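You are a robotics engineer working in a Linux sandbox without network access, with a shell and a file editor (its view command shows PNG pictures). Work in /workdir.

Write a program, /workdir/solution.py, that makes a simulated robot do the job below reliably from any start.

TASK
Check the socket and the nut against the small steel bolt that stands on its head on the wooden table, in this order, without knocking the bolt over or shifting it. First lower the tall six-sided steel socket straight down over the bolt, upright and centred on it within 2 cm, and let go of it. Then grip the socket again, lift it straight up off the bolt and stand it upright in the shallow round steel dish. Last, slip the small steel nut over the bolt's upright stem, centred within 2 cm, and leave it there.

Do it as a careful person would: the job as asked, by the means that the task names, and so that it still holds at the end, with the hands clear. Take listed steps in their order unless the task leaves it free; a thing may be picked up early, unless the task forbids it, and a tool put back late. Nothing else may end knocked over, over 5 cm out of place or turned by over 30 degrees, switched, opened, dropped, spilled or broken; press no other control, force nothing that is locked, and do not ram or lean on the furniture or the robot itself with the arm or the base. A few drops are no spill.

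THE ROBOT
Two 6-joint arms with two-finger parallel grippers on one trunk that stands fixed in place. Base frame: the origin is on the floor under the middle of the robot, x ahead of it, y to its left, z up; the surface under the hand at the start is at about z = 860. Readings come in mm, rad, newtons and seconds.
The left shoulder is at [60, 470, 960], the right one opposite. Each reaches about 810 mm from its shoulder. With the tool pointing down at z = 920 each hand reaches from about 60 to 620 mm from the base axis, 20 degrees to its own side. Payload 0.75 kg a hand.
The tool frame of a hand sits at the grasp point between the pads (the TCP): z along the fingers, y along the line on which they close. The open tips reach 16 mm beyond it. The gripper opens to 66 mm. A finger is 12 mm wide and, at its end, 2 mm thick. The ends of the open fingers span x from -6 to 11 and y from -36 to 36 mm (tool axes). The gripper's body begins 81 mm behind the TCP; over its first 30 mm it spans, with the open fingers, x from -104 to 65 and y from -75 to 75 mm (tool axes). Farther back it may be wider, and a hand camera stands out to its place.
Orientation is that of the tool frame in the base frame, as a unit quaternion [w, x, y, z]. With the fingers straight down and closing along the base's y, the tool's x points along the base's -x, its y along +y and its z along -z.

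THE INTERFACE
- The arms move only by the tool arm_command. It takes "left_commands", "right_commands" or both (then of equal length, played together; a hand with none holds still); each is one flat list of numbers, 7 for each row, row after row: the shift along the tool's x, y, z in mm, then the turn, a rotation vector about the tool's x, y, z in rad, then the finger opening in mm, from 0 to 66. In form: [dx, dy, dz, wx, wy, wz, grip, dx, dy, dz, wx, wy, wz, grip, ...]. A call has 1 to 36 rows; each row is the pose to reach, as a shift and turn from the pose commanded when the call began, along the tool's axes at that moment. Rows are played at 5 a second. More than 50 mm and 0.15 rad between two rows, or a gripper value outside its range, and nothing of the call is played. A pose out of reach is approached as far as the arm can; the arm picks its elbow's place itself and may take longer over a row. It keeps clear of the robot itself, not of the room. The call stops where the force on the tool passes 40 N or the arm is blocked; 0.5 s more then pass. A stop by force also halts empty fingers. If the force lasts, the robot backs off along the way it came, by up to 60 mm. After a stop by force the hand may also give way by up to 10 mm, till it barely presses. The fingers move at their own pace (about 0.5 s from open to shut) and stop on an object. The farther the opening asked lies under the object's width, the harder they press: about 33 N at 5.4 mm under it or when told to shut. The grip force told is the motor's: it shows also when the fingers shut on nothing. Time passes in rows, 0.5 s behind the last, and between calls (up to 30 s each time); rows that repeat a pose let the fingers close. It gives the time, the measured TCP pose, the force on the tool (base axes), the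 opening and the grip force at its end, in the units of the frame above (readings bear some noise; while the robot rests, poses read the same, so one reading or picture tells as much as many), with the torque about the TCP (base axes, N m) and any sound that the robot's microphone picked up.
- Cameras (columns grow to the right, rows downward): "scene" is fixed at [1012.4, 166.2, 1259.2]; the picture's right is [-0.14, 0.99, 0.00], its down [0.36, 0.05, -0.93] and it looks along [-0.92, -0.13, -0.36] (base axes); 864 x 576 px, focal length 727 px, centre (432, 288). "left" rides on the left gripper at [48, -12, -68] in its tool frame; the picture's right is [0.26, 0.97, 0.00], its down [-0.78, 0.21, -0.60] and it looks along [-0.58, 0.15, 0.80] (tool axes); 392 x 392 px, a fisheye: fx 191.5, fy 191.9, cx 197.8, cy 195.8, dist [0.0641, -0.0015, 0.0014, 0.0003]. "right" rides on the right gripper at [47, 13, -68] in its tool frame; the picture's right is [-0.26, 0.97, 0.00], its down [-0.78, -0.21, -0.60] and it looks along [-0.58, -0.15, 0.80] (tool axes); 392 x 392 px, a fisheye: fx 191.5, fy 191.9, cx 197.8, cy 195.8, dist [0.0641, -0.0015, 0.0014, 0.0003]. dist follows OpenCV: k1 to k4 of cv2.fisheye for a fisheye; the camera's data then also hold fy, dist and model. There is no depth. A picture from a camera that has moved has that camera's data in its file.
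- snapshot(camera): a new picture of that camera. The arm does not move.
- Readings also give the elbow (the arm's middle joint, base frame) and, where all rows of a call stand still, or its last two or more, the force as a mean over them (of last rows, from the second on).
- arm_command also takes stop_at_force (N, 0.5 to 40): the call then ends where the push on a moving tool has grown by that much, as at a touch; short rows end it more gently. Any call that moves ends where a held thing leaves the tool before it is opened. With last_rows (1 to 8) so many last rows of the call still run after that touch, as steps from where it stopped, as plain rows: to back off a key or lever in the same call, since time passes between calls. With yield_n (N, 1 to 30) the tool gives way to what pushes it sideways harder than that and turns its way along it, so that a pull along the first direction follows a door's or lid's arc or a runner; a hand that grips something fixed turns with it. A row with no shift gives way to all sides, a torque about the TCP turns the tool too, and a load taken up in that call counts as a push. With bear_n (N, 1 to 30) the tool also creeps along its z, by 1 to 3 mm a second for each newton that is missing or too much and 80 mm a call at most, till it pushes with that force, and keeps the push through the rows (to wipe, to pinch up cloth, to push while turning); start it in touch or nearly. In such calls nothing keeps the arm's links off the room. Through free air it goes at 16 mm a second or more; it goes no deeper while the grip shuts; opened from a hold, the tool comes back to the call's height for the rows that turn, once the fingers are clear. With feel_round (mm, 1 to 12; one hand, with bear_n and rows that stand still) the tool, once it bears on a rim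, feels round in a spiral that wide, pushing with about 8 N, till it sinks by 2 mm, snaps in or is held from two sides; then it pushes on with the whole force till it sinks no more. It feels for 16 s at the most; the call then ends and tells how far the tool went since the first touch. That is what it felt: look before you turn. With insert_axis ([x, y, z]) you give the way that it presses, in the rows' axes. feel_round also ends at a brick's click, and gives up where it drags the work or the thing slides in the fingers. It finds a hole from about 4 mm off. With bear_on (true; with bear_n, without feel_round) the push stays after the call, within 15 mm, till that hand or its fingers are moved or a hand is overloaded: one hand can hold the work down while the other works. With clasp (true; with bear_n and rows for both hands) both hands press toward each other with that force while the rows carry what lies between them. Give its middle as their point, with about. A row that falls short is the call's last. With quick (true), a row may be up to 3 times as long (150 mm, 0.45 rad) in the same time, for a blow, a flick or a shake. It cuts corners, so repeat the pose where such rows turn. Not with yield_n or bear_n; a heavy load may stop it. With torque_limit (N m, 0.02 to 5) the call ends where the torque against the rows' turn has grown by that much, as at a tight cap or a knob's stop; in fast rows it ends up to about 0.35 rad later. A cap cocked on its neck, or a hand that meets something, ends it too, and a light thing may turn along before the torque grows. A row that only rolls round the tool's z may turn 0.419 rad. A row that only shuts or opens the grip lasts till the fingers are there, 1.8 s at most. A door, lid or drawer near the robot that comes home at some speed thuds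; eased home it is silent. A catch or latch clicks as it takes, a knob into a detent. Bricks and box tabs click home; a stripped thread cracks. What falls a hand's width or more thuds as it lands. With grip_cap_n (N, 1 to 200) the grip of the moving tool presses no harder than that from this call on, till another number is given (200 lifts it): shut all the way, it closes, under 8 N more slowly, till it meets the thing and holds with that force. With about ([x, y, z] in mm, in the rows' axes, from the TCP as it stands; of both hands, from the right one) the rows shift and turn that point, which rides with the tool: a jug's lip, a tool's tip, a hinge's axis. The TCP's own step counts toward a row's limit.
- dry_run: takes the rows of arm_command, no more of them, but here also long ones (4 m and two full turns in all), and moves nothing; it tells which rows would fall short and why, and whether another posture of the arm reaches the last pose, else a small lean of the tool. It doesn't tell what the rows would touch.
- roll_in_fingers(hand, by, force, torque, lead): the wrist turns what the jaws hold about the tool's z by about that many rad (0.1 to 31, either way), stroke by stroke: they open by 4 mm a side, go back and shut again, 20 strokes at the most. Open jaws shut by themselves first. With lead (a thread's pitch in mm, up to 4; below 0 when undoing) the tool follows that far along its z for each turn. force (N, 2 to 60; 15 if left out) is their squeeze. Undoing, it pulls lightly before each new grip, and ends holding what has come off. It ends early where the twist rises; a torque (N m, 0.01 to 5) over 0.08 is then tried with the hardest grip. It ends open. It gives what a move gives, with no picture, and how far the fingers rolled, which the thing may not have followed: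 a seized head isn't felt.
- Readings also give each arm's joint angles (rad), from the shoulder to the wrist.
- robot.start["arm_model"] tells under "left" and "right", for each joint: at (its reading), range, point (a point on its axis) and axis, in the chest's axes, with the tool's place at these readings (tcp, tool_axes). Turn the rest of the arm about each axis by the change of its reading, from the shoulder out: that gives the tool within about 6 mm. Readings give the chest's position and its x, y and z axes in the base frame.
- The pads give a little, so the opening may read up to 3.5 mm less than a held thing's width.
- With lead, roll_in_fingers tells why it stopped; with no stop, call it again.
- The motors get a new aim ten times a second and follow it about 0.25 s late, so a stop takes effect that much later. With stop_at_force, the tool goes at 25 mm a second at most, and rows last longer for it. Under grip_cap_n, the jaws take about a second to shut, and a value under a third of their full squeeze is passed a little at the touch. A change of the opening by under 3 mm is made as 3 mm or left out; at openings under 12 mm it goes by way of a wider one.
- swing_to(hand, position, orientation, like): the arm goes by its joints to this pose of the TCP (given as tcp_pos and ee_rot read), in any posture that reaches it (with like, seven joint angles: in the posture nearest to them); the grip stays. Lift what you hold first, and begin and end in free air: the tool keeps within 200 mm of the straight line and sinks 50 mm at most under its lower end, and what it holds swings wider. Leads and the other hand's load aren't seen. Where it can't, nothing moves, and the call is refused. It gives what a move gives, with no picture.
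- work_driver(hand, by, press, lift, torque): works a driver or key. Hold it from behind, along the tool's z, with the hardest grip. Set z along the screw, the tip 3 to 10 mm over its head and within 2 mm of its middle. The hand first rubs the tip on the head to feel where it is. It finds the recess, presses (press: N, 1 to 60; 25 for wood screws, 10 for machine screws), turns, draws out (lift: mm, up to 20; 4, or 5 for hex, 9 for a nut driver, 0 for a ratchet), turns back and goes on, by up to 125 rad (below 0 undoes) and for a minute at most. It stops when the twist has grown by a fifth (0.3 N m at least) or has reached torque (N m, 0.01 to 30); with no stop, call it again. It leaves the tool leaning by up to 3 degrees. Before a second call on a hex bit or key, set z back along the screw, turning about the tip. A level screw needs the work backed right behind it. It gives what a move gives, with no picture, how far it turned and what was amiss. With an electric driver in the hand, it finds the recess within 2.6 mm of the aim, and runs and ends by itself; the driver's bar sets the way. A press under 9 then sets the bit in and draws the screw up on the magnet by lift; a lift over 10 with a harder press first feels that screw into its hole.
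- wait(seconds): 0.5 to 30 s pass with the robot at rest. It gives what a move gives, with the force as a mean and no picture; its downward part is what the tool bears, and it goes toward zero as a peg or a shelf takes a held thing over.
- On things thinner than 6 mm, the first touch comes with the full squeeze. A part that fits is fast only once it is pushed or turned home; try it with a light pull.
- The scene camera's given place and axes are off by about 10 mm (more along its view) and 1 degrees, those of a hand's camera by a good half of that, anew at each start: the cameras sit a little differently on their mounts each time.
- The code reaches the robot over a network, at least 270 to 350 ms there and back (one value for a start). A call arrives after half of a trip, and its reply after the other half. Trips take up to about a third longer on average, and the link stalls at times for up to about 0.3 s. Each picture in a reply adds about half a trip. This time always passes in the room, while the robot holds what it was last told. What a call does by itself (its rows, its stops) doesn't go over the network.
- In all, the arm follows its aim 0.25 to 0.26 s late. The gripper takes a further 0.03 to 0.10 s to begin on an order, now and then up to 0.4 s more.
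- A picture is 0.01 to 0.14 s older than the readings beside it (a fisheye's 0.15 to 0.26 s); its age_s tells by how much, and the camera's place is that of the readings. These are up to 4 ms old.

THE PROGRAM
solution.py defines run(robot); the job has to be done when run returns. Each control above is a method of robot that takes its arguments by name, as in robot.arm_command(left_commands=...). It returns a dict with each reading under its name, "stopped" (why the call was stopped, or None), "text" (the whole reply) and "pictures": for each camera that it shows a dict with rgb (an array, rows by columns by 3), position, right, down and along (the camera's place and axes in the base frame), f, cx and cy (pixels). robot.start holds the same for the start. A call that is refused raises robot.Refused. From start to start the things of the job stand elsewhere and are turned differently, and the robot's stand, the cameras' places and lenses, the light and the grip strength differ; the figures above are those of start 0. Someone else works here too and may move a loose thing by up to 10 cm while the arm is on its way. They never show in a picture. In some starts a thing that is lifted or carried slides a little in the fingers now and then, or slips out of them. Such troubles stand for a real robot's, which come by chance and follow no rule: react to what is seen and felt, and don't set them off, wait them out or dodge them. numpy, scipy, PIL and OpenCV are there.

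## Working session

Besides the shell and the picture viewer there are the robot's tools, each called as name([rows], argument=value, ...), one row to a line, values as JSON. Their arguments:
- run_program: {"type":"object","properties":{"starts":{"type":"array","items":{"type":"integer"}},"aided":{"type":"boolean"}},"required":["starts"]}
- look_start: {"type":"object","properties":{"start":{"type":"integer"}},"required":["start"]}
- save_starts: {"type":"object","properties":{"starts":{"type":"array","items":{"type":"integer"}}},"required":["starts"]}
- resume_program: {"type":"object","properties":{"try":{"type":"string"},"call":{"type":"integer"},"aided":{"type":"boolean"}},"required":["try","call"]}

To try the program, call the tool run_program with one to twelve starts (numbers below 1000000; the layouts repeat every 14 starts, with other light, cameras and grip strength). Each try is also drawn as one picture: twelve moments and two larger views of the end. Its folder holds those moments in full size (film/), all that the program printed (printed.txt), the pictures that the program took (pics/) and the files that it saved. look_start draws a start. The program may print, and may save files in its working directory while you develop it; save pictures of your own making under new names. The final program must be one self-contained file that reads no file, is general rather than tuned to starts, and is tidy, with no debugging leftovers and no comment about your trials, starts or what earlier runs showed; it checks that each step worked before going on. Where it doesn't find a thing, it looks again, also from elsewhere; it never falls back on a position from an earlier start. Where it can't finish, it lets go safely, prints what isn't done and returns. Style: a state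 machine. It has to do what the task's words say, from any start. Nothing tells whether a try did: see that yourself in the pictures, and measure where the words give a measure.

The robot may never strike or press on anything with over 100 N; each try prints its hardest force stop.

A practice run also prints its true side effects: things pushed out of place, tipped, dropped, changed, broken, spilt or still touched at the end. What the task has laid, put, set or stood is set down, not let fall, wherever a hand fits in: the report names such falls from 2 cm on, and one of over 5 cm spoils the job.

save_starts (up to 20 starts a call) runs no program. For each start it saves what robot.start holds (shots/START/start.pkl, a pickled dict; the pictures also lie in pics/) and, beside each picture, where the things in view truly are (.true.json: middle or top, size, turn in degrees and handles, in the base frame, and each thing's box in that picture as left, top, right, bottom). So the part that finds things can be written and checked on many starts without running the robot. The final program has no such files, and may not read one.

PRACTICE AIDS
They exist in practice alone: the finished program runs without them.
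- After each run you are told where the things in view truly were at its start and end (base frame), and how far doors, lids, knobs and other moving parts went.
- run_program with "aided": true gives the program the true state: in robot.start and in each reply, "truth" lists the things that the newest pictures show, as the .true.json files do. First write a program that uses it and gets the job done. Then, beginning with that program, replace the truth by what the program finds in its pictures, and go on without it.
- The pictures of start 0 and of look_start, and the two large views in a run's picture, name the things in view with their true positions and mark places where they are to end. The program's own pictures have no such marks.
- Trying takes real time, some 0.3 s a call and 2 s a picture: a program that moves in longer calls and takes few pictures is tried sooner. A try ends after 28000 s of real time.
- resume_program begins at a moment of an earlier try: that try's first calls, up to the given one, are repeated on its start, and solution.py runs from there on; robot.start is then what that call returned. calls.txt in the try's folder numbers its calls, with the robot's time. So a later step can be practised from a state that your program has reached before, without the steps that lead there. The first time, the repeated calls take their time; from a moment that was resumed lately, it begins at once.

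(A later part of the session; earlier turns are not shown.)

run_program(starts=[146,245,235,247,215,259,210], aided=true)

```text
start 146: the program ran to its end; ended at 2308 s after 1152 calls; force stops 0; side effects: none; picture: runs/042_start146/film.png
truly, at the start (base frame, mm): deep plug socket middle [450.0, 173.0, 892.0], turned 65.0 degrees; bolt middle [555.0, 6.0, 876.0], turned -165.0 degrees; parts dish middle [644.0, 153.0, 873.0], turned -17.0 degrees; nut middle [432.0, -64.0, 865.0], turned -149.0 degrees; mixing cup middle [350.0, -250.0, 911.0], turned -90.0 degrees; shop rag middle [352.0, -322.0, 865.0], its own corners [[393.0, -308.0, 861.0], [387.0, -305.0, 862.0], [377.0, -303.0, 861.0], [383.0, -273.0, 865.0]], 33% lying open; two-cycle oil bottle cap middle [550.0, -250.0, 1004.0], turned -90.0 degrees; two-cycle oil bottle middle [550.0, -250.0, 935.0], turned -90.0 degrees; stir stick middle [290.0, -380.0, 863.0], turned -90.0 degrees; rubber stamp middle [670.0, 250.0, 899.0], turned 180.0 degrees; service card middle [650.0, 350.0, 861.0], turned 180.0 degrees; coolant overflow tank middle [660.0, -130.0, 920.0], turned -90.0 degrees; coolant bottle cap middle [610.0, -360.0, 1004.0], turned -90.0 degrees
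truly, at the end (base frame, mm): deep plug socket middle [641.0, 154.0, 896.0], turned 60.0 degrees; bolt middle [555.0, 7.0, 876.0], turned -163.0 degrees; parts dish middle [644.0, 153.0, 873.0], turned -17.0 degrees; nut middle [555.0, 6.0, 871.0], turned -163.0 degrees; mixing cup middle [350.0, -250.0, 911.0], turned -90.0 degrees; stir stick middle [290.0, -380.0, 863.0], turned -90.0 degrees; shop rag middle [352.0, -322.0, 865.0], its own corners [[393.0, -308.0, 861.0], [387.0, -305.0, 862.0], [377.0, -303.0, 861.0], [383.0, -273.0, 865.0]], 33% lying open; mixing fuel bottle cap middle [500.0, -460.0, 1004.0], turned -90.0 degrees; two-cycle oil bottle cap middle [550.0, -250.0, 1004.0], turned -90.0 degrees; mixing fuel bottle middle [500.0, -460.0, 935.0], turned -90.0 degrees; two-cycle oil bottle middle [550.0, -250.0, 935.0], turned -90.0 degrees; coolant bottle cap middle [610.0, -360.0, 1004.0], turned -90.0 degrees
Trouble: the bolt is not seen where it was expected.
Trouble: the bolt is not seen where it was expected.
Trouble: the bolt is not seen where it was expected.
Trouble: the bolt is not seen where it was expected.
Done: lower the socket over the bolt (2.2 mm off centre).
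Done: stand the socket in the dish (0.4 mm off centre).
Trouble: the nut is not seen where it was expected.
Trouble: the nut is not seen where it was expected.
Trouble: the nut has slid in the fingers.
Trouble: the nut has slid in the fingers.
Trouble: the nut has slid in the fingers.
Trouble: the nut has slid in the fingers.
Trouble: the nut does not go over the bolt.
Trouble: the nut has slid in the fingers.
Trouble: the nut has slid in the fingers.
Trouble: the nut has slid in the fingers.
Trouble: the nut does not go over the bolt.
Trouble: the nut has slid in the fingers.
Done: slip the nut over the bolt (0.4 mm off centre).

start 245: the program ran to its end; ended at 393 s after 201 calls; force stops 0; side effects: none; picture: runs/042_start245/film.png
truly, at the start (base frame, mm): deep plug socket middle [292.0, 103.0, 892.0], turned -79.0 degrees; bolt middle [425.0, -17.0, 876.0], turned -44.0 degrees; parts dish middle [574.0, 65.0, 873.0], turned 115.0 degrees; nut middle [321.0, -88.0, 865.0], turned -28.0 degrees; mixing cup middle [300.0, -250.0, 911.0], turned -90.0 degrees; two-cycle oil bottle cap middle [500.0, -250.0, 1004.0], turned -90.0 degrees; shop rag middle [302.0, -322.0, 865.0], its own corners [[343.0, -308.0, 861.0], [337.0, -305.0, 862.0], [327.0, -303.0, 861.0], [333.0, -273.0, 865.0]], 33% lying open; two-cycle oil bottle middle [500.0, -250.0, 935.0], turned -90.0 degrees; stir stick middle [240.0, -380.0, 863.0], turned -90.0 degrees; coolant bottle cap middle [560.0, -360.0, 1004.0], turned -90.0 degrees; coolant overflow tank middle [610.0, -130.0, 920.0], turned -90.0 degrees; mixing fuel bottle cap middle [450.0, -460.0, 1004.0], turned -90.0 degrees; coolant bottle middle [560.0, -360.0, 935.0], turned -90.0 degrees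; rubber stamp middle [620.0, 250.0, 899.0], turned -180.0 degrees; mixing fuel bottle middle [450.0, -460.0, 935.0], turned -90.0 degrees
truly, at the end (base frame, mm): deep plug socket middle [573.0, 64.0, 896.0], turned -40.0 degrees; bolt middle [423.0, -16.0, 876.0], turned -44.0 degrees; parts dish middle [574.0, 65.0, 873.0], turned 115.0 degrees; nut middle [423.0, -16.0, 871.0], turned 16.0 degrees; mixing cup middle [300.0, -250.0, 911.0], turned -90.0 degrees; stir stick middle [240.0, -380.0, 863.0], turned -90.0 degrees; shop rag middle [302.0, -322.0, 865.0], its own corners [[343.0, -308.0, 861.0], [337.0, -305.0, 862.0], [327.0, -303.0, 861.0], [333.0, -273.0, 865.0]], 33% lying open; mixing fuel bottle cap middle [450.0, -460.0, 1004.0], turned -90.0 degrees; two-cycle oil bottle cap middle [500.0, -250.0, 1004.0], turned -90.0 degrees; mixing fuel bottle middle [450.0, -460.0, 935.0], turned -90.0 degrees; two-cycle oil bottle middle [500.0, -250.0, 935.0], turned -90.0 degrees; coolant bottle cap middle [560.0, -360.0, 1004.0], turned -90.0 degrees; coolant bottle middle [560.0, -360.0, 935.0], turned -90.0 degrees
Done: lower the socket over the bolt (0.3 mm off centre).
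Done: stand the socket in the dish (0.6 mm off centre).
Done: slip the nut over the bolt (0.7 mm off centre).

start 235: the program ran to its end; ended at 468 s after 229 calls; force stops 0; side effects: none; picture: runs/042_start235/film.png
truly, at the start (base frame, mm): deep plug socket middle [310.0, 168.0, 892.0], turned 62.0 degrees; bolt middle [376.0, 53.0, 876.0], turned -126.0 degrees; parts dish middle [576.0, 159.0, 873.0], turned -162.0 degrees; nut middle [226.0, -54.0, 865.0], turned 125.0 degrees; mixing cup middle [300.0, -200.0, 911.0], turned -90.0 degrees; two-cycle oil bottle cap middle [500.0, -200.0, 1004.0], turned -90.0 degrees; shop rag middle [302.0, -272.0, 865.0], its own corners [[343.0, -258.0, 861.0], [337.0, -255.0, 862.0], [327.0, -253.0, 861.0], [333.0, -223.0, 865.0]], 33% lying open; two-cycle oil bottle middle [500.0, -200.0, 935.0], turned -90.0 degrees; stir stick middle [240.0, -330.0, 863.0], turned -90.0 degrees; coolant bottle cap middle [560.0, -310.0, 1004.0], turned -90.0 degrees; coolant overflow tank middle [610.0, -80.0, 920.0], turned -90.0 degrees; mixing fuel bottle cap middle [450.0, -410.0, 1004.0], turned -90.0 degrees; coolant bottle middle [560.0, -310.0, 935.0], turned -90.0 degrees; mixing fuel bottle middle [450.0, -410.0, 935.0], turned -90.0 degrees; rubber stamp middle [620.0, 300.0, 899.0], turned 180.0 degrees
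truly, at the end (base frame, mm): deep plug socket middle [574.0, 157.0, 896.0], turned 89.0 degrees; bolt middle [376.0, 52.0, 876.0], turned -127.0 degrees; parts dish middle [576.0, 159.0, 873.0], turned -162.0 degrees; nut middle [376.0, 52.0, 871.0], turned 113.0 degrees; stir stick middle [240.0, -330.0, 863.0], turned -90.0 degrees; mixing cup middle [300.0, -200.0, 911.0], turned -90.0 degrees; mixing fuel bottle cap middle [450.0, -410.0, 1004.0], turned -90.0 degrees; shop rag middle [302.0, -272.0, 865.0], its own corners [[343.0, -258.0, 861.0], [337.0, -255.0, 862.0], [327.0, -253.0, 861.0], [333.0, -223.0, 865.0]], 33% lying open; mixing fuel bottle middle [450.0, -410.0, 935.0], turned -90.0 degrees; two-cycle oil bottle cap middle [500.0, -200.0, 1004.0], turned -90.0 degrees; coolant bottle cap middle [560.0, -310.0, 1004.0], turned -90.0 degrees; two-cycle oil bottle middle [500.0, -200.0, 935.0], turned -90.0 degrees; coolant bottle middle [560.0, -310.0, 935.0], turned -90.0 degrees
Done: lower the socket over the bolt (0.8 mm off centre).
Done: stand the socket in the dish (1.3 mm off centre).
Trouble: the nut has slid in the fingers.
Done: slip the nut over the bolt (1.0 mm off centre).

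start 247: the program ran to its end; ended at 388 s after 196 calls; force stops 0; side effects: none; picture: runs/042_start247/film.png
truly, at the start (base frame, mm): deep plug socket middle [310.0, 218.0, 892.0], turned 176.0 degrees; bolt middle [384.0, 198.0, 876.0], turned 126.0 degrees; parts dish middle [549.0, 84.0, 873.0], turned 135.0 degrees; nut middle [310.0, 68.0, 865.0], turned 25.0 degrees; mixing fuel bottle cap middle [500.0, -410.0, 1004.0], turned -90.0 degrees; mixing fuel bottle middle [500.0, -410.0, 935.0], turned -90.0 degrees; stir stick middle [290.0, -330.0, 863.0], turned -90.0 degrees; shop rag middle [352.0, -272.0, 865.0], its own corners [[393.0, -258.0, 861.0], [387.0, -255.0, 862.0], [377.0, -253.0, 861.0], [383.0, -223.0, 865.0]], 33% lying open; coolant bottle cap middle [610.0, -310.0, 1004.0], turned -90.0 degrees; coolant bottle middle [610.0, -310.0, 935.0], turned -90.0 degrees; mixing cup middle [350.0, -200.0, 911.0], turned -90.0 degrees; two-cycle oil bottle cap middle [550.0, -200.0, 1004.0], turned -90.0 degrees; two-cycle oil bottle middle [550.0, -200.0, 935.0], turned -90.0 degrees
truly, at the end (base frame, mm): deep plug socket middle [549.0, 83.0, 896.0], turned 139.0 degrees; bolt middle [384.0, 198.0, 876.0], turned 125.0 degrees; parts dish middle [549.0, 84.0, 873.0], turned 135.0 degrees; nut middle [384.0, 198.0, 871.0], turned 5.0 degrees; stir stick middle [290.0, -330.0, 863.0], turned -90.0 degrees; mixing cup middle [350.0, -200.0, 911.0], turned -90.0 degrees; shop rag middle [352.0, -272.0, 865.0], its own corners [[393.0, -258.0, 861.0], [387.0, -255.0, 862.0], [377.0, -253.0, 861.0], [383.0, -223.0, 865.0]], 33% lying open; mixing fuel bottle cap middle [500.0, -410.0, 1004.0], turned -90.0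 degrees; mixing fuel bottle middle [500.0, -410.0, 935.0], turned -90.0 degrees; two-cycle oil bottle cap middle [550.0, -200.0, 1004.0], turned -90.0 degrees; coolant bottle cap middle [610.0, -310.0, 1004.0], turned -90.0 degrees; two-cycle oil bottle middle [550.0, -200.0, 935.0], turned -90.0 degrees
Done: lower the socket over the bolt (0.1 mm off centre).
Done: stand the socket in the dish (0.5 mm off centre).
Trouble: the nut is not seen where it was expected.
Done: slip the nut over the bolt (0.4 mm off centre).

start 215: the program ran to its end; ended at 980 s after 544 calls; force stops 0; side effects: none; picture: runs/042_start215/film.png
truly, at the start (base frame, mm): deep plug socket middle [339.0, 191.0, 892.0], turned -65.0 degrees; bolt middle [437.0, 11.0, 876.0], turned 162.0 degrees; parts dish middle [541.0, 128.0, 873.0], turned -115.0 degrees; nut middle [402.0, -104.0, 865.0], turned 96.0 degrees; mixing cup middle [350.0, -200.0, 911.0], turned -90.0 degrees; shop rag middle [352.0, -272.0, 865.0], its own corners [[393.0, -258.0, 861.0], [387.0, -255.0, 862.0], [377.0, -253.0, 861.0], [383.0, -223.0, 865.0]], 33% lying open; two-cycle oil bottle cap middle [550.0, -200.0, 1004.0], turned -90.0 degrees; stir stick middle [290.0, -330.0, 863.0], turned -90.0 degrees; two-cycle oil bottle middle [550.0, -200.0, 935.0], turned -90.0 degrees; mixing fuel bottle cap middle [500.0, -410.0, 1004.0], turned -90.0 degrees; coolant bottle cap middle [610.0, -310.0, 1004.0], turned -90.0 degrees; coolant overflow tank middle [660.0, -80.0, 920.0], turned -90.0 degrees; mixing fuel bottle middle [500.0, -410.0, 935.0], turned -90.0 degrees; coolant bottle middle [610.0, -310.0, 935.0], turned -90.0 degrees
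truly, at the end (base frame, mm): deep plug socket middle [541.0, 129.0, 896.0], turned -35.0 degrees; bolt middle [439.0, 14.0, 876.0], turned 158.0 degrees; parts dish middle [541.0, 128.0, 873.0], turned -115.0 degrees; nut middle [439.0, 13.0, 871.0], turned -142.0 degrees; stir stick middle [290.0, -330.0, 863.0], turned -90.0 degrees; mixing cup middle [350.0, -200.0, 911.0], turned -90.0 degrees; shop rag middle [352.0, -272.0, 865.0], its own corners [[393.0, -258.0, 861.0], [387.0, -255.0, 862.0], [377.0, -253.0, 861.0], [383.0, -223.0, 865.0]], 33% lying open; mixing fuel bottle cap middle [500.0, -410.0, 1004.0], turned -90.0 degrees; mixing fuel bottle middle [500.0, -410.0, 935.0], turned -90.0 degrees; two-cycle oil bottle cap middle [550.0, -200.0, 1004.0], turned -90.0 degrees; two-cycle oil bottle middle [550.0, -200.0, 935.0], turned -90.0 degrees; coolant bottle cap middle [610.0, -310.0, 1004.0], turned -90.0 degrees
Done: lower the socket over the bolt (1.7 mm off centre).
Done: stand the socket in the dish (0.9 mm off centre).
Trouble: the nut does not go over the bolt.
Trouble: the nut has slid in the fingers.
Trouble: the nut has slid in the fingers.
Done: slip the nut over the bolt (0.5 mm off centre).

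start 259: the program ran to its end; ended at 414 s after 207 calls; force stops 0; side effects: none; picture: runs/042_start259/film.png
truly, at the start (base frame, mm): deep plug socket middle [292.0, 103.0, 892.0], turned -79.0 degrees; bolt middle [425.0, -17.0, 876.0], turned -44.0 degrees; parts dish middle [574.0, 65.0, 873.0], turned 115.0 degrees; nut middle [321.0, -88.0, 865.0], turned -28.0 degrees; mixing cup middle [300.0, -250.0, 911.0], turned -90.0 degrees; two-cycle oil bottle cap middle [500.0, -250.0, 1004.0], turned -90.0 degrees; two-cycle oil bottle middle [500.0, -250.0, 935.0], turned -90.0 degrees; shop rag middle [302.0, -322.0, 865.0], its own corners [[343.0, -308.0, 861.0], [337.0, -305.0, 862.0], [327.0, -303.0, 861.0], [333.0, -273.0, 865.0]], 33% lying open; stir stick middle [240.0, -380.0, 863.0], turned -90.0 degrees; rubber stamp middle [620.0, 250.0, 899.0], turned 180.0 degrees; coolant overflow tank middle [610.0, -130.0, 920.0], turned -90.0 degrees; coolant bottle cap middle [560.0, -360.0, 1004.0], turned -90.0 degrees; service card middle [600.0, 350.0, 861.0], turned 180.0 degrees; mixing fuel bottle cap middle [450.0, -460.0, 1004.0], turned -90.0 degrees; coolant bottle middle [560.0, -360.0, 935.0], turned -90.0 degrees; mixing fuel bottle middle [450.0, -460.0, 935.0], turned -90.0 degrees
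truly, at the end (base frame, mm): deep plug socket middle [574.0, 64.0, 896.0], turned -38.0 degrees; bolt middle [424.0, -18.0, 876.0], turned -44.0 degrees; parts dish middle [574.0, 65.0, 873.0], turned 115.0 degrees; nut middle [424.0, -18.0, 871.0], turned 16.0 degrees; mixing cup middle [300.0, -250.0, 911.0], turned -90.0 degrees; stir stick middle [240.0, -380.0, 863.0], turned -90.0 degrees; shop rag middle [302.0, -322.0, 865.0], its own corners [[343.0, -308.0, 861.0], [337.0, -305.0, 862.0], [327.0, -303.0, 861.0], [333.0, -273.0, 865.0]], 33% lying open; mixing fuel bottle cap middle [450.0, -460.0, 1004.0], turned -90.0 degrees; two-cycle oil bottle cap middle [500.0, -250.0, 1004.0], turned -90.0 degrees; mixing fuel bottle middle [450.0, -460.0, 935.0], turned -90.0 degrees; two-cycle oil bottle middle [500.0, -250.0, 935.0], turned -90.0 degrees; coolant bottle cap middle [560.0, -360.0, 1004.0], turned -90.0 degrees; coolant bottle middle [560.0, -360.0, 935.0], turned -90.0 degrees
Done: lower the socket over the bolt (1.1 mm off centre).
Done: stand the socket in the dish (1.0 mm off centre).
Trouble: the nut is not seen where it was expected.
Done: slip the nut over the bolt (1.4 mm off centre).

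start 210: the program ran to its end; ended at 702 s after 393 calls; force stops 0; side effects: none; picture: runs/042_start210/film.png
truly, at the start (base frame, mm): deep plug socket middle [301.0, 215.0, 892.0], turned -7.0 degrees; bolt middle [346.0, -11.0, 876.0], turned -15.0 degrees; parts dish middle [477.0, 74.0, 873.0], turned -150.0 degrees; nut middle [255.0, -118.0, 865.0], turned -74.0 degrees; mixing cup middle [300.0, -250.0, 911.0], turned -90.0 degrees; two-cycle oil bottle cap middle [500.0, -250.0, 1004.0], turned -90.0 degrees; shop rag middle [302.0, -322.0, 865.0], its own corners [[343.0, -308.0, 861.0], [337.0, -305.0, 862.0], [327.0, -303.0, 861.0], [333.0, -273.0, 865.0]], 33% lying open; two-cycle oil bottle middle [500.0, -250.0, 935.0], turned -90.0 degrees; rubber stamp middle [620.0, 250.0, 899.0], turned 180.0 degrees; service card middle [600.0, 350.0, 861.0], turned 180.0 degrees; stir stick middle [240.0, -380.0, 863.0], turned -90.0 degrees; coolant overflow tank middle [610.0, -130.0, 920.0], turned -90.0 degrees; coolant bottle cap middle [560.0, -360.0, 1004.0], turned -90.0 degrees; mixing fuel bottle cap middle [450.0, -460.0, 1004.0], turned -90.0 degrees; coolant bottle middle [560.0, -360.0, 935.0], turned -90.0 degrees; mixing fuel bottle middle [450.0, -460.0, 935.0], turned -90.0 degrees
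truly, at the end (base frame, mm): deep plug socket middle [476.0, 73.0, 896.0], turned 15.0 degrees; bolt middle [346.0, -11.0, 876.0], turned -15.0 degrees; parts dish middle [477.0, 74.0, 873.0], turned -150.0 degrees; nut middle [346.0, -11.0, 871.0], turned -15.0 degrees; mixing cup middle [300.0, -250.0, 911.0], turned -90.0 degrees; stir stick middle [240.0, -380.0, 863.0], turned -90.0 degrees; shop rag middle [302.0, -322.0, 865.0], its own corners [[343.0, -308.0, 861.0], [337.0, -305.0, 862.0], [327.0, -303.0, 861.0], [333.0, -273.0, 865.0]], 33% lying open; mixing fuel bottle cap middle [450.0, -460.0, 1004.0], turned -90.0 degrees; two-cycle oil bottle cap middle [500.0, -250.0, 1004.0], turned -90.0 degrees; mixing fuel bottle middle [450.0, -460.0, 935.0], turned -90.0 degrees; two-cycle oil bottle middle [500.0, -250.0, 935.0], turned -90.0 degrees; coolant bottle cap middle [560.0, -360.0, 1004.0], turned -90.0 degrees; coolant bottle middle [560.0, -360.0, 935.0], turned -90.0 degrees
Done: lower the socket over the bolt (0.8 mm off centre).
Done: stand the socket in the dish (1.1 mm off centre).
Trouble: the nut is not seen where it was expected.
Trouble: the nut does not go over the bolt.
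Done: slip the nut over the bolt (0.3 mm off centre).
```

```bash
cd /workdir; cp final_v4.py solution.py; ls -la runs/042_start146/; grep -vE "^(look|dip|lower|climb|move over|rise)" runs/042_start146/notes.txt | cut -c1-190 | head -150
```

```text
total 137448
drwxr-xr-x   4 agent agent      4096 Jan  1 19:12 .
drwxr-xr-x 132 agent agent      4096 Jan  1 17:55 ..
-rw-r--r--   1 agent agent     27457 Jan  1  1970 calls.txt
drwxr-xr-x   2 agent agent      4096 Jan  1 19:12 film
-rw-r--r--   1 agent agent   1341585 Jan  1  1970 film.png
-rw-r--r--   1 agent agent 139155558 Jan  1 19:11 log.pkl
-rw-r--r--   1 agent agent     84816 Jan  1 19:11 notes.txt
drwxr-xr-x   2 agent agent     20480 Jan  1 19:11 pics
-rw-r--r--   1 agent agent       908 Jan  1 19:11 printed.txt
-rw-r--r--   1 agent agent     88052 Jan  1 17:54 solution.py
== begin 1 None [('deep', [450, 173, 892], 0), ('bolt', [555, 6, 876], 0), ('part', [644, 153, 873], 0), ('nut', [432, -64, 865], 0)]
== survey 3 None [('deep', [450, 173, 892], 0), ('bolt', [555, 6, 876], 0), ('part', [644, 153, 873], 0), ('nut', [432, -64, 865], 0)]
join 0.46046394 [-0.   12.66  0.    0.   -0.   21.  ]
guesses dish [[632.0, 158.0], [338.0, -278.0]] [0.67 0.5  0.32 0.31]
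guesses socket [[440.0, 177.0], [608.0, -147.0]] [0.84 0.66 0.18 0.16]
guesses nut [[424.0, -60.0], [651.0, 327.0]] [1.14 0.64 0.19 0.17]
guesses bolt [[546.0, 11.0], [182.0, -350.0]] [0.34 0.29 0.2  0.2 ]
== find 26 left [('deep', [450, 173, 892], 0), ('bolt', [555, 6, 876], 0), ('part', [644, 153, 873], 0), ('nut', [432, -64, 865], 0)]
plan socket [inf  0.  0.] -1.04 right
plan socket [20.32  1.05  1.  ] 1.7 left
spot bolt [546.49   9.57 860.  ] [ 0.72 -1.2   0.  ] [0.77 0.31 0.39] [  0. 104. 141.]
spot socket [440.84 177.11 860.  ] [ 0.43 -0.3   0.  ] [0.81 0.13 0.17] [  0.  95. 106.]
== take 37 left [('deep', [450, 173, 892], 0), ('bolt', [555, 6, 876], 0), ('part', [644, 153, 873], 0), ('nut', [432, -64, 865], 0)]
plan socket [inf  0.  0.] -1.04 right
plan socket [1.46 0.1  0.75] 0.76 left
plan socket [1.46 0.1  0.75] 0.76 left
refine socket 3 [440.67 177.01 860.  ]
confirm socket 3 [440.67 177.01 860.  ] [0. 0. 0.] 0.76 [0.84]
refine socket 4 [440.65 177.03 860.  ]
refine socket 5 [440.63 176.98 860.  ]
at grasp [ 0.94 -0.02  0.21] [-0.54 -0.06 -0.79]
gripped 26.9 [ -1.32   0.41  -0.95 -12.55 -10.72 -15.57]
held socket [ 0.   -0.    0.17 -1.87 -3.37  2.13] 0.83
== bring 52 left [('deep', [449, 172, 907], 0), ('bolt', [555, 6, 876], 0), ('part', [644, 153, 873], 0), ('nut', [432, -64, 865], 0)]
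held socket [  0.01  -0.09  -0.11  -1.01   5.1  -10.38] 0.67
held socket [ -0.15  -0.24 -13.89 -17.91  48.51  -3.01] 0.39 0.15
held socket [ -0.11  -0.13 -14.04 -18.52  55.48   3.49] 0.39 0.0
held socket [   3.23    0.18  -13.9     8.81 -139.83   -7.84] 0.35 0.0
held socket [  0.18  -0.64  -0.06 -14.39   2.01 -45.55] 0.61 0.0
held socket [   2.95    0.34    4.06    3.55 -120.83   -5.74] 0.56 0.0
held socket [ 0.04 -0.03 -0.05 -2.17 -9.01 -7.36] 0.94
held socket [ 0.02 -0.04 -0.11 -1.89  9.6  -8.01] 0.89
refine bolt 3 [547.85  11.75 860.  ]
confirm bolt 3 [547.85  11.75 860.  ] [0. 0. 0.] 0.77 []
== line_up 60 left [('deep', [584, 27, 937], 0), ('bolt', [555, 6, 876], 0), ('part', [644, 153, 873], 0), ('nut', [432, -64, 865], 0)]
held socket [ 0.02 -0.08 -0.09 -1.93 -8.09 -8.45] 0.72
refine bolt 3 [548.95  12.34 860.  ]
confirm bolt 3 [548.95  12.34 860.  ] [0. 0. 0.] 0.44 []
TROUBLE the bolt is not seen where it was expected [543.21  14.8  923.63]
== recover 62 left [('deep', [556, 7, 927], 1), ('bolt', [555, 6, 876], 0), ('part', [644, 153, 873], 0), ('nut', [432, -64, 865], 0)]
held socket [  0.03  -0.16  -0.04  -1.67 -12.51  -7.4 ] 0.65
held socket [  4.68   0.22 -33.62  -1.44  16.89  -6.22] 0.41 0.15
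held socket [ -3.38   0.19 -32.57  -9.93 339.33 -27.65] 0.35 0.0
held socket [ -4.8    0.32 -26.69  -1.88 215.42  10.04] 0.24 0.0
held socket [  1.39  -0.1  -19.76  -8.66 -17.63  -1.06] 0.53 0.0
held socket [ -6.52  -0.12 -16.05 -15.98 290.73  -2.14] 0.39 0.0
held socket [  1.42   0.14  -7.18 -10.31  -8.84   4.44] 0.58 0.0
held socket [ -0.33  -0.83  -0.3  -14.25  17.56 -52.5 ] 0.89 0.0
held socket [  0.62  -0.21   0.01 -10.42  -5.48 -18.72] 0.78 0.0
== find 79 left [('deep', [510, 56, 892], 0), ('bolt', [555, 6, 876], 0), ('part', [644, 153, 873], 0), ('nut', [432, -64, 865], 0)]
plan socket [1.51 0.79 0.75] -0.09 right
plan socket [ 1.18 -0.26  0.75] 0.49 left
spot bolt [540.03  14.55 860.  ] [-8.93  2.21  0.  ] [0.46 0.26 0.38] [  0. 109. 100.]
spot bolt [549.14  14.18 860.  ] [0.18 1.83 0.  ] [0.35 0.29 0.2 ] [  0. 106. 102.]
TROUBLE the bolt is not seen where it was expected [506.8   20.1  946.22]
== recover 91 left [('deep', [510, 56, 892], 0), ('bolt', [555, 6, 876], 0), ('part', [644, 153, 873], 0), ('nut', [432, -64, 865], 0)]
== find 94 left [('deep', [510, 56, 892], 0), ('bolt', [555, 6, 876], 0), ('part', [644, 153, 873], 0), ('nut', [432, -64, 865], 0)]
== survey 94 left [('deep', [510, 56, 892], 0), ('bolt', [555, 6, 876], 0), ('part', [644, 153, 873], 0), ('nut', [432, -64, 865], 0)]
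guesses bolt [[549.0, 11.0], [185.0, -345.0]] [0.34 0.32 0.24 0.22]
== find 121 left [('deep', [510, 56, 892], 0), ('bolt', [555, 6, 876], 0), ('part', [644, 153, 873], 0), ('nut', [432, -64, 865], 0)]
plan socket [1.52 0.79 0.75] -0.09 right
plan socket [ 1.2  -0.26  0.75] 0.49 left
spot bolt [546.04   9.72 860.  ] [-2.72 -1.05  0.  ] [0.58 0.35 0.32] [  0. 187. 106.]
spot bolt [546.31   9.66 860.  ] [ 0.26 -0.06  0.  ] [0.51 0.35 0.19] [  0. 108. 183.]
TROUBLE the bolt is not seen where it was expected [503.41  17.33 945.96]
== recover 134 left [('deep', [510, 56, 892], 0), ('bolt', [555, 6, 876], 0), ('part', [644, 153, 873], 0), ('nut', [432, -64, 865], 0)]
== find 137 left [('deep', [510, 56, 892], 0), ('bolt', [555, 6, 876], 0), ('part', [644, 153, 873], 0), ('nut', [432, -64, 865], 0)]
plan socket [1.71 0.79 0.7 ] -0.09 right
plan socket [  inf -0.26  0.35] 0.49 left
spot bolt [ 214.4  -238.96  860.  ] [ 29.64 106.27   0.  ] [0.35 0.32 0.2 ] [  0.  55. 105.]
spot bolt [ 198.56 -254.15  860.  ] [13.8  91.09  0.  ] [0.25 0.32 0.2 ] [ 38.   0. 201.]
TROUBLE the bolt is not seen where it was expected [ 195.75 -369.92  960.18]
== recover 149 right [('deep', [510, 56, 892], 0), ('bolt', [555, 6, 876], 0), ('part', [644, 153, 873], 0), ('nut', [432, -64, 865], 0)]
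== find 150 right [('deep', [510, 56, 892], 0), ('bolt', [555, 6, 876], 0), ('part', [644, 153, 873], 0), ('nut', [432, -64, 865], 0)]
== survey 150 right [('deep', [510, 56, 892], 0), ('bolt', [555, 6, 876], 0), ('part', [644, 153, 873], 0), ('nut', [432, -64, 865], 0)]
guesses bolt [[545.0, 13.0], [407.0, -257.0]] [0.45 0.3  0.3  0.29]
== find 176 left [('deep', [510, 56, 892], 0), ('bolt', [555, 6, 876], 0), ('part', [644, 153, 873], 0), ('nut', [432, -64, 865], 0)]
plan socket [1.49 0.79 0.75] -0.09 right
plan socket [ 1.1  -0.26  0.75] 0.49 left
spot bolt [547.36  11.5  860.  ] [ 2.6  -1.26  0.  ] [0.49 0.33 0.29] [  0.  41. 111.]
spot bolt [546.18   9.88 860.  ] [ 1.42 -2.89  0.  ] [0.6  0.34 0.24] [  0.  59. 107.]
spot socket [501.08  59.78 860.  ] [ 1.33 -0.33 -0.27] [0.75 0.1  0.07] [  0. 160. 144.]
== take 190 left [('deep', [510, 56, 892], 0), ('bolt', [555, 6, 876], 0), ('part', [644, 153, 873], 0), ('nut', [432, -64, 865], 0)]
plan socket [1.48 0.78 0.75] -0.09 right
plan socket [1.17 6.02 0.75] 0.48 left
plan socket [1.17 6.02 0.75] 0.48 left
refine socket 3 [501.08  59.78 860.  ]
confirm socket 3 [501.08  59.78 860.  ] [0. 0. 0.] 0.86 [0.76]
refine socket 4 [501.07  59.77 860.  ]
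refine socket 5 [501.07  59.77 860.  ]
at grasp [-0.38 -0.29 -1.25] [-0.64 -0.13  1.18]
gripped 26.9 [  0.51  -0.13   0.49  18.42 -16.21  18.22]
held socket [ 0.01 -0.11  0.03 -3.97 -2.81 -2.66] 0.78
== bring 203 left [('deep', [511, 56, 908], 0), ('bolt', [555, 6, 876], 0), ('part', [644, 153, 873], 0), ('nut', [432, -64, 865], 0)]
held socket [  0.03  -0.2    0.14  -3.62 -11.98  -7.08] 0.76
held socket [  0.02  -0.14   0.2   -2.63 -28.78  -4.13] 0.76
refine bolt 3 [546.27   9.94 860.  ]
confirm bolt 3 [546.27   9.94 860.  ] [0. 0. 0.] 0.73 [0.3]
== line_up 207 left [('deep', [584, 26, 937], 1), ('bolt', [555, 6, 876], 0), ('part', [644, 153, 873], 0), ('nut', [432, -64, 865], 0)]
held socket [  0.02  -0.15   0.19  -2.27 -17.67  -3.58] 0.65
held socket [  2.37   0.41 -39.93   7.17  22.89  -3.59] 0.3 0.15
held socket [ -4.25   0.57 -42.93  31.   222.08 -32.11] 0.3 0.0
held socket [ -4.61  -0.25 -36.79   9.11 161.03 -20.15] 0.35 0.0
held socket [ -0.3    0.07 -25.49 -11.56  47.75  22.83] 0.35 0.0
held socket [ -1.75  -0.32 -23.95 -23.6  102.42  16.33] 0.41 0.0
held socket [  2.35  -0.13 -13.17   2.6  -82.13 -18.45] 0.53 0.0
held socket [  1.29   0.2   -7.72 -11.8   -7.    11.61] 0.61 0.0
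held socket [ -1.55  -1.18  -0.63 -24.7   58.73 -53.95] 0.67 0.0
held socket [  1.17   0.33   0.14 -13.47  10.45  15.25] 0.78 0.0
refine bolt 3 [546.26   9.94 860.  ]
confirm bolt 3 [546.26   9.94 860.  ] [0. 0. 0.] 0.73 [0.3]
held socket [ 0.    0.02  0.02 -1.81 -8.67  3.02] 0.83
refine bolt 3 [546.26   9.95 860.  ]
confirm bolt 3 [546.26   9.95 860.  ] [0. 0. 0.] 0.73 [0.3]
== set_down 215 left [('deep', [554, 7, 892], 1), ('bolt', [555, 6, 876], 0), ('part', [644, 153, 873], 0), ('nut', [432, -64, 865], 0)]
== verify 218 left [('deep', [554, 7, 892], 0), ('bolt', [555, 6, 876], 0), ('part', [644, 153, 873], 0), ('nut', [432, -64, 865], 0)]
spot socket [544.87  11.71 860.  ] [ 0.48  0.19 -0.17] [0.75 0.17 0.15] [  0. 130. 128.]
== find 223 left [('deep', [554, 7, 892], 0), ('bolt', [555, 6, 876], 0), ('part', [644, 153, 873], 0), ('nut', [432, -64, 865], 0)]
plan socket [inf  0.  0.] -0.78 right
plan socket [92.17  5.54  0.85] 0.01 left
spot dish [632.33 159.16 860.  ] [0.83 0.66 0.  ] [0.69 0.25 0.18] [ 0. 28. 97.]
spot socket [544.72  11.81 860.  ] [-0.16  0.1   0.  ] [0.71 0.11 0.24] [  0. 144. 132.]
== take 232 left [('deep', [554, 7, 892], 0), ('bolt', [555, 6, 876], 0), ('part', [644, 153, 873], 0), ('nut', [432, -64, 865], 0)]
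plan socket [inf  0.  0.] -0.78 right
plan socket [1.28 5.53 0.75] 0.0 left
plan socket [1.28 5.53 0.75] 0.0 left
refine socket 3 [544.7   11.82 860.  ]
confirm socket 3 [544.7   11.82 860.  ] [0. 0. 0.] 0.93 [0.57]
refine socket 4 [544.7   11.82 860.  ]
refine socket 5 [544.72  11.81 860.  ]
at grasp [ 0.1   0.   -0.62] [-0.36  0.34  0.38]
gripped 26.9 [ -2.66   0.48  -0.03  -8.74 -12.09 -10.61]
held socket [-0.01  0.   -0.01 -1.54  5.57 -1.21] 0.94
== bring 247 left [('deep', [554, 7, 935], 0), ('bolt', [555, 6, 876], 0), ('part', [644, 153, 873], 0), ('nut', [432, -64, 865], 0)]
held socket [-0.02 -0.08 -0.1  -0.51  0.9  -3.66] 0.71
held socket [  0.18   0.08 -14.48   2.64   0.95   0.2 ] 0.53 0.15
held socket [ -1.22  -0.18 -15.04  -6.04  53.83  -1.91] 0.53 0.0
held socket [  1.1    0.11  -7.31   5.   -41.09  -1.12] 0.5 0.0
held socket [ -0.31  -0.25  -0.15  -1.92   3.91 -12.72] 0.82 0.0
held socket [  0.62   0.25   4.12   8.23 -37.82  11.08] 0.53 0.0
held socket [-0.03 -0.03 -0.17 -1.04  8.37 -3.39] 0.94
held socket [-0.05 -0.01 -0.17  0.33 -6.56  3.82] 0.82
refine dish 3 [632.41 158.68 860.  ]
confirm dish 3 [632.41 158.68 860.  ] [0. 0. 0.] 0.68 [0.52]
== line_up 259 left [('deep', [643, 121, 936], 1), ('bolt', [555, 6, 876], 0), ('part', [644, 153, 873], 0), ('nut', [432, -64, 865], 0)]
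held socket [-0.05 -0.13  0.06  1.2  19.78 -1.12] 0.72
refine dish 3 [633.47 157.74 860.  ]
confirm dish 3 [633.47 157.74 860.  ] [0. 0. 0.] 0.71 [0.53]
held socket [-0.04 -0.05 -0.03 -0.33 -9.5   2.11] 0.94
refine dish 3 [632.35 158.61 860.  ]
```

```bash
cd /workdir && cat t_slip.py t_rounds.py; grep -n -B7 "TROUBLE the nut has slid" runs/042_start146/notes.txt | grep -vE "look|climb|move over" | cut -c1-170
```

```text
"""changes of the held thing's true place in the tool's axes"""
import pickle,glob,sys,numpy as np
from scipy.spatial.transform import Rotation
np.set_printoptions(precision=1,suppress=True,linewidth=200)
for d in sorted(sum([glob.glob('runs/%s_*'%a) for a in sys.argv[1:]],[])):
    L=pickle.load(open(d+'/log.pkl','rb')); prev={}
    for i,l in enumerate(L):
        r=l['rep']
        if 'time_s' not in r: continue
        for h in('left','right'):
            w,x,y,z=r[h+'_ee_rot']; R=Rotation.from_quat([x,y,z,w]).as_matrix(); p=np.array(r[h+'_tcp_pos']); cur=None
            for t in r.get('truth',[]):
                if t['name'] in('deep plug socket','nut') and r[h+'_grasp_force']>8 and (np.linalg.norm(p-t['centre'])<60 or (h in prev and prev[h][0]==t['name'])):
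                    cur=(t['name'],(t['centre']-p)@R,np.array(t['centre']),t['tilt'],i,prev[h][5] if h in prev else r['time_s'])
                    if h in prev and prev[h][0]==cur[0] and np.linalg.norm(cur[1]-prev[h][1])>2.2: print(d[5:],i,l['tag'],cur[0][:4],'rel world',R@(cur[1]-prev[h][1]),'from',prev[h][2],'to',cur[2],'tilt',cur[3],'gap',r[h+'_finger_gap'],'rows',len(l['args'].get(h+'_commands',[]))//7)
            if cur: prev[h]=cur
            else: prev.pop(h,None)
"""true yaw/tilt and bolt place at the start and end of each nut round"""
import pickle,glob,sys,re,numpy as np
for d in sorted(sum([glob.glob(f'runs/{a}*') for a in sys.argv[1:]],[])):
    L=pickle.load(open(d+'/log.pkl','rb')); lines=open(d+'/notes.txt').read().split('\n'); print(d[5:])
    marks=[(k,l.split()[1],int(l.split()[2])) for k,l in enumerate(lines) if l.startswith('==')]
    for (k,s,i),(k2,s2,j) in zip(marks,marks[1:]):
        seg=lines[k:k2]
        if s!='line_up' or not any(l.startswith('held nut') for l in seg): continue
        dips=[re.findall(r'-?\d+\.?\d*',l) for l in seg if l.startswith('dip')]
        if not dips: continue
        T=[{t['name']:t for t in l['rep']['truth']} for l in L[i:j] if 'truth' in l['rep'] and l['name']=='arm_command']; T=[t for t in T if 'nut' in t and 'bolt' in t]
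        key=[k for k in T[0]['nut'] if k in('yaw','turn','turned')][0]
        dy=[(t['nut'][key]-t['bolt'][key]+30)%60-30 for t in T]
        off=np.mean([np.subtract(t['nut']['centre'],t['bolt']['centre'])[:2] for t in T[1:]],0)
        print('  ',i,'dips',len(dips),'believed yaw %.1f'%np.mean([float(x[3]) for x in dips]),'true %.1f'%np.mean(dy[1:]),'tilt',T[0]['nut']['tilt'],T[-1]['nut']['tilt'],'bolt',T[0]['bolt']['centre'][:2],np.subtract(T[-1]['bolt']['centre'],T[0]['bolt']['centre'])[:2],'maxtilt',max(t['bolt']['tilt'] for t in T),'off',off.round(1),'z',dips[0][2],dips[-1][2],s2)
517-held nut [  -1.51    0.25   -4.02   24.75 -148.87  -10.11] 0.55 0.0
518-held nut [  0.9   -0.13  -2.04   3.77 -56.99  -9.41] 0.35 0.0
519-held nut [  0.22   0.05  -2.    16.5  -40.37   2.22] 0.25 0.0
520-held nut [ 1.97 -0.23 -0.79  4.34 95.69  1.03] 0.5 0.0
521-held nut [ 0.24  0.09 -0.19 -7.92 60.74  9.94] 0.5 0.0
522-held nut [-0.05  0.12 -0.15 -0.66 57.43 12.53] 0.58 0.0
524:TROUBLE the nut has slid in the fingers [514.92 -55.9  892.35]
--
618-held nut [  -1.36   -0.19   -4.02   -6.42 -259.62  -27.27] 0.3 0.0
619-held nut [  0.45  -0.45  -2.2   -2.71 -13.42 -41.24] 0.5 0.0
620-held nut [-0.66  0.01 -1.44  6.04 -3.81 -4.84] 0.42 0.0
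621-held nut [ -0.94   0.24  -0.92   4.39 -65.24  20.31] 0.57 0.0
622-held nut [ -0.45  -0.     0.47   2.33 -33.03   0.13] 0.75 0.0
623-held nut [ -0.46   0.22   0.54  14.15 -40.39  26.26] 0.85 0.0
625:TROUBLE the nut has slid in the fingers [551.12  13.34 931.3 ]
--
727-held nut [   0.95   -0.2    -4.26   11.84 -174.7   -15.51] 0.55 0.0
728-held nut [  0.73   0.45  -2.72  -8.99 -14.89  21.35] 0.5 0.0
729-held nut [   0.83   -0.5    -1.7     0.4  -247.8   -67.35] 0.5 0.0
730-held nut [  0.98   0.87  -1.17 -38.42   6.68  44.92] 0.5 0.0
731-held nut [  0.56  -0.08   0.04   6.32 -46.2   25.38] 0.75 0.0
732-held nut [  0.14  -0.05   0.14   9.28 -42.79  -2.16] 0.7 0.0
734:TROUBLE the nut has slid in the fingers [550.52  18.95 925.09]
--
965-held nut [  -1.42    0.02   -3.66   13.54 -171.24   26.22] 0.35 0.0
966-held nut [ -0.99  -0.54  -2.52  -2.3  -36.66 -25.5 ] 0.47 0.0
967-held nut [   0.19   -0.22   -1.77   15.54 -262.66    4.58] 0.5 0.0
968-held nut [   1.32    0.28   -1.38   -5.45 -196.03   34.16] 0.55 0.0
969-held nut [  0.45  -0.27   0.11  -1.01 -43.49 -25.62] 0.85 0.0
970-held nut [ -0.19  -0.21   0.25  -3.09 -37.99 -16.66] 0.8 0.0
972:TROUBLE the nut has slid in the fingers [538.79  34.16 929.3 ]
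--
1133-held nut [   0.41    0.54   -4.24   -4.   -213.73   11.2 ] 0.45 0.0
1134-held nut [ -0.41   0.32  -2.92   0.62 -85.8   -7.65] 0.5 0.0
1135-held nut [   0.32    0.31   -1.68    8.45 -227.88  -14.78] 0.6 0.0
1136-held nut [  1.17   0.2   -0.15   6.28 -35.92 -36.25] 0.74 0.0
1137-held nut [  1.12   0.26  -0.16   7.26 -34.64 -24.48] 0.75 0.0
1138-held nut [ -1.83   0.32   0.7   -4.29  55.46 -10.81] 0.67 0.0
1140:TROUBLE the nut has slid in the fingers [493.4  -40.57 923.51]
--
1203-held nut [   0.9     0.61   -3.63   -8.7  -127.73   22.52] 0.45 0.0
1204-held nut [ -1.44   0.44  -2.73  13.81 -73.34   3.6 ] 0.55 0.0
1205-held nut [  2.43  -0.01  -2.18 -39.7  305.2   13.28] 0.67 0.0
1206-held nut [  0.6    0.2    0.01  13.72 -43.59 -39.34] 0.8 0.0
1207-held nut [  0.55   0.21   0.03  13.03 -42.67 -33.6 ] 0.8 0.0
1208-held nut [  0.62   0.17   0.02   9.94 -44.92 -41.13] 0.84 0.0
1210:TROUBLE the nut has slid in the fingers [450.25 -62.43 891.94]
--
1333-held nut [  -0.42    0.54   -3.28   14.74 -101.8    35.43] 0.43 0.0
1334-held nut [ -1.87   0.37  -2.93  11.17 -96.12  20.33] 0.43 0.0
1335-held nut [  -0.84    0.05   -1.85   -1.33 -271.09  -15.08] 0.4 0.0
1336-held nut [   0.11    0.08   -1.07   19.15 -170.02   -6.85] 0.47 0.0
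1337-held nut [  0.63   0.01  -0.05   8.74 -36.98 -29.27] 0.75 0.0
1338-held nut [  0.35   0.01   0.01   9.41 -34.33 -27.55] 0.75 0.0
1340:TROUBLE the nut has slid in the fingers [549.93  20.42 922.73]
--
1544-held nut [  0.1   -0.07  -3.41  11.53 -95.33 -21.49] 0.32 0.0
1545-held nut [ 0.15  0.35 -2.62  7.92 28.19 -3.52] 0.67 0.0
1546-held nut [   0.18    0.59   -2.15    8.6  -295.58   22.34] 0.6 0.0
1547-held nut [  0.87   0.12  -0.1    8.64 -40.69 -29.76] 0.7 0.0
1548-held nut [  0.86   0.12  -0.1    2.71 -39.69  12.23] 0.75 0.0
1549-held nut [ -1.9    0.24   0.59   2.27  84.72 -10.78] 0.5 0.0
1551:TROUBLE the nut has slid in the fingers [552.44 -12.77 924.9 ]
```

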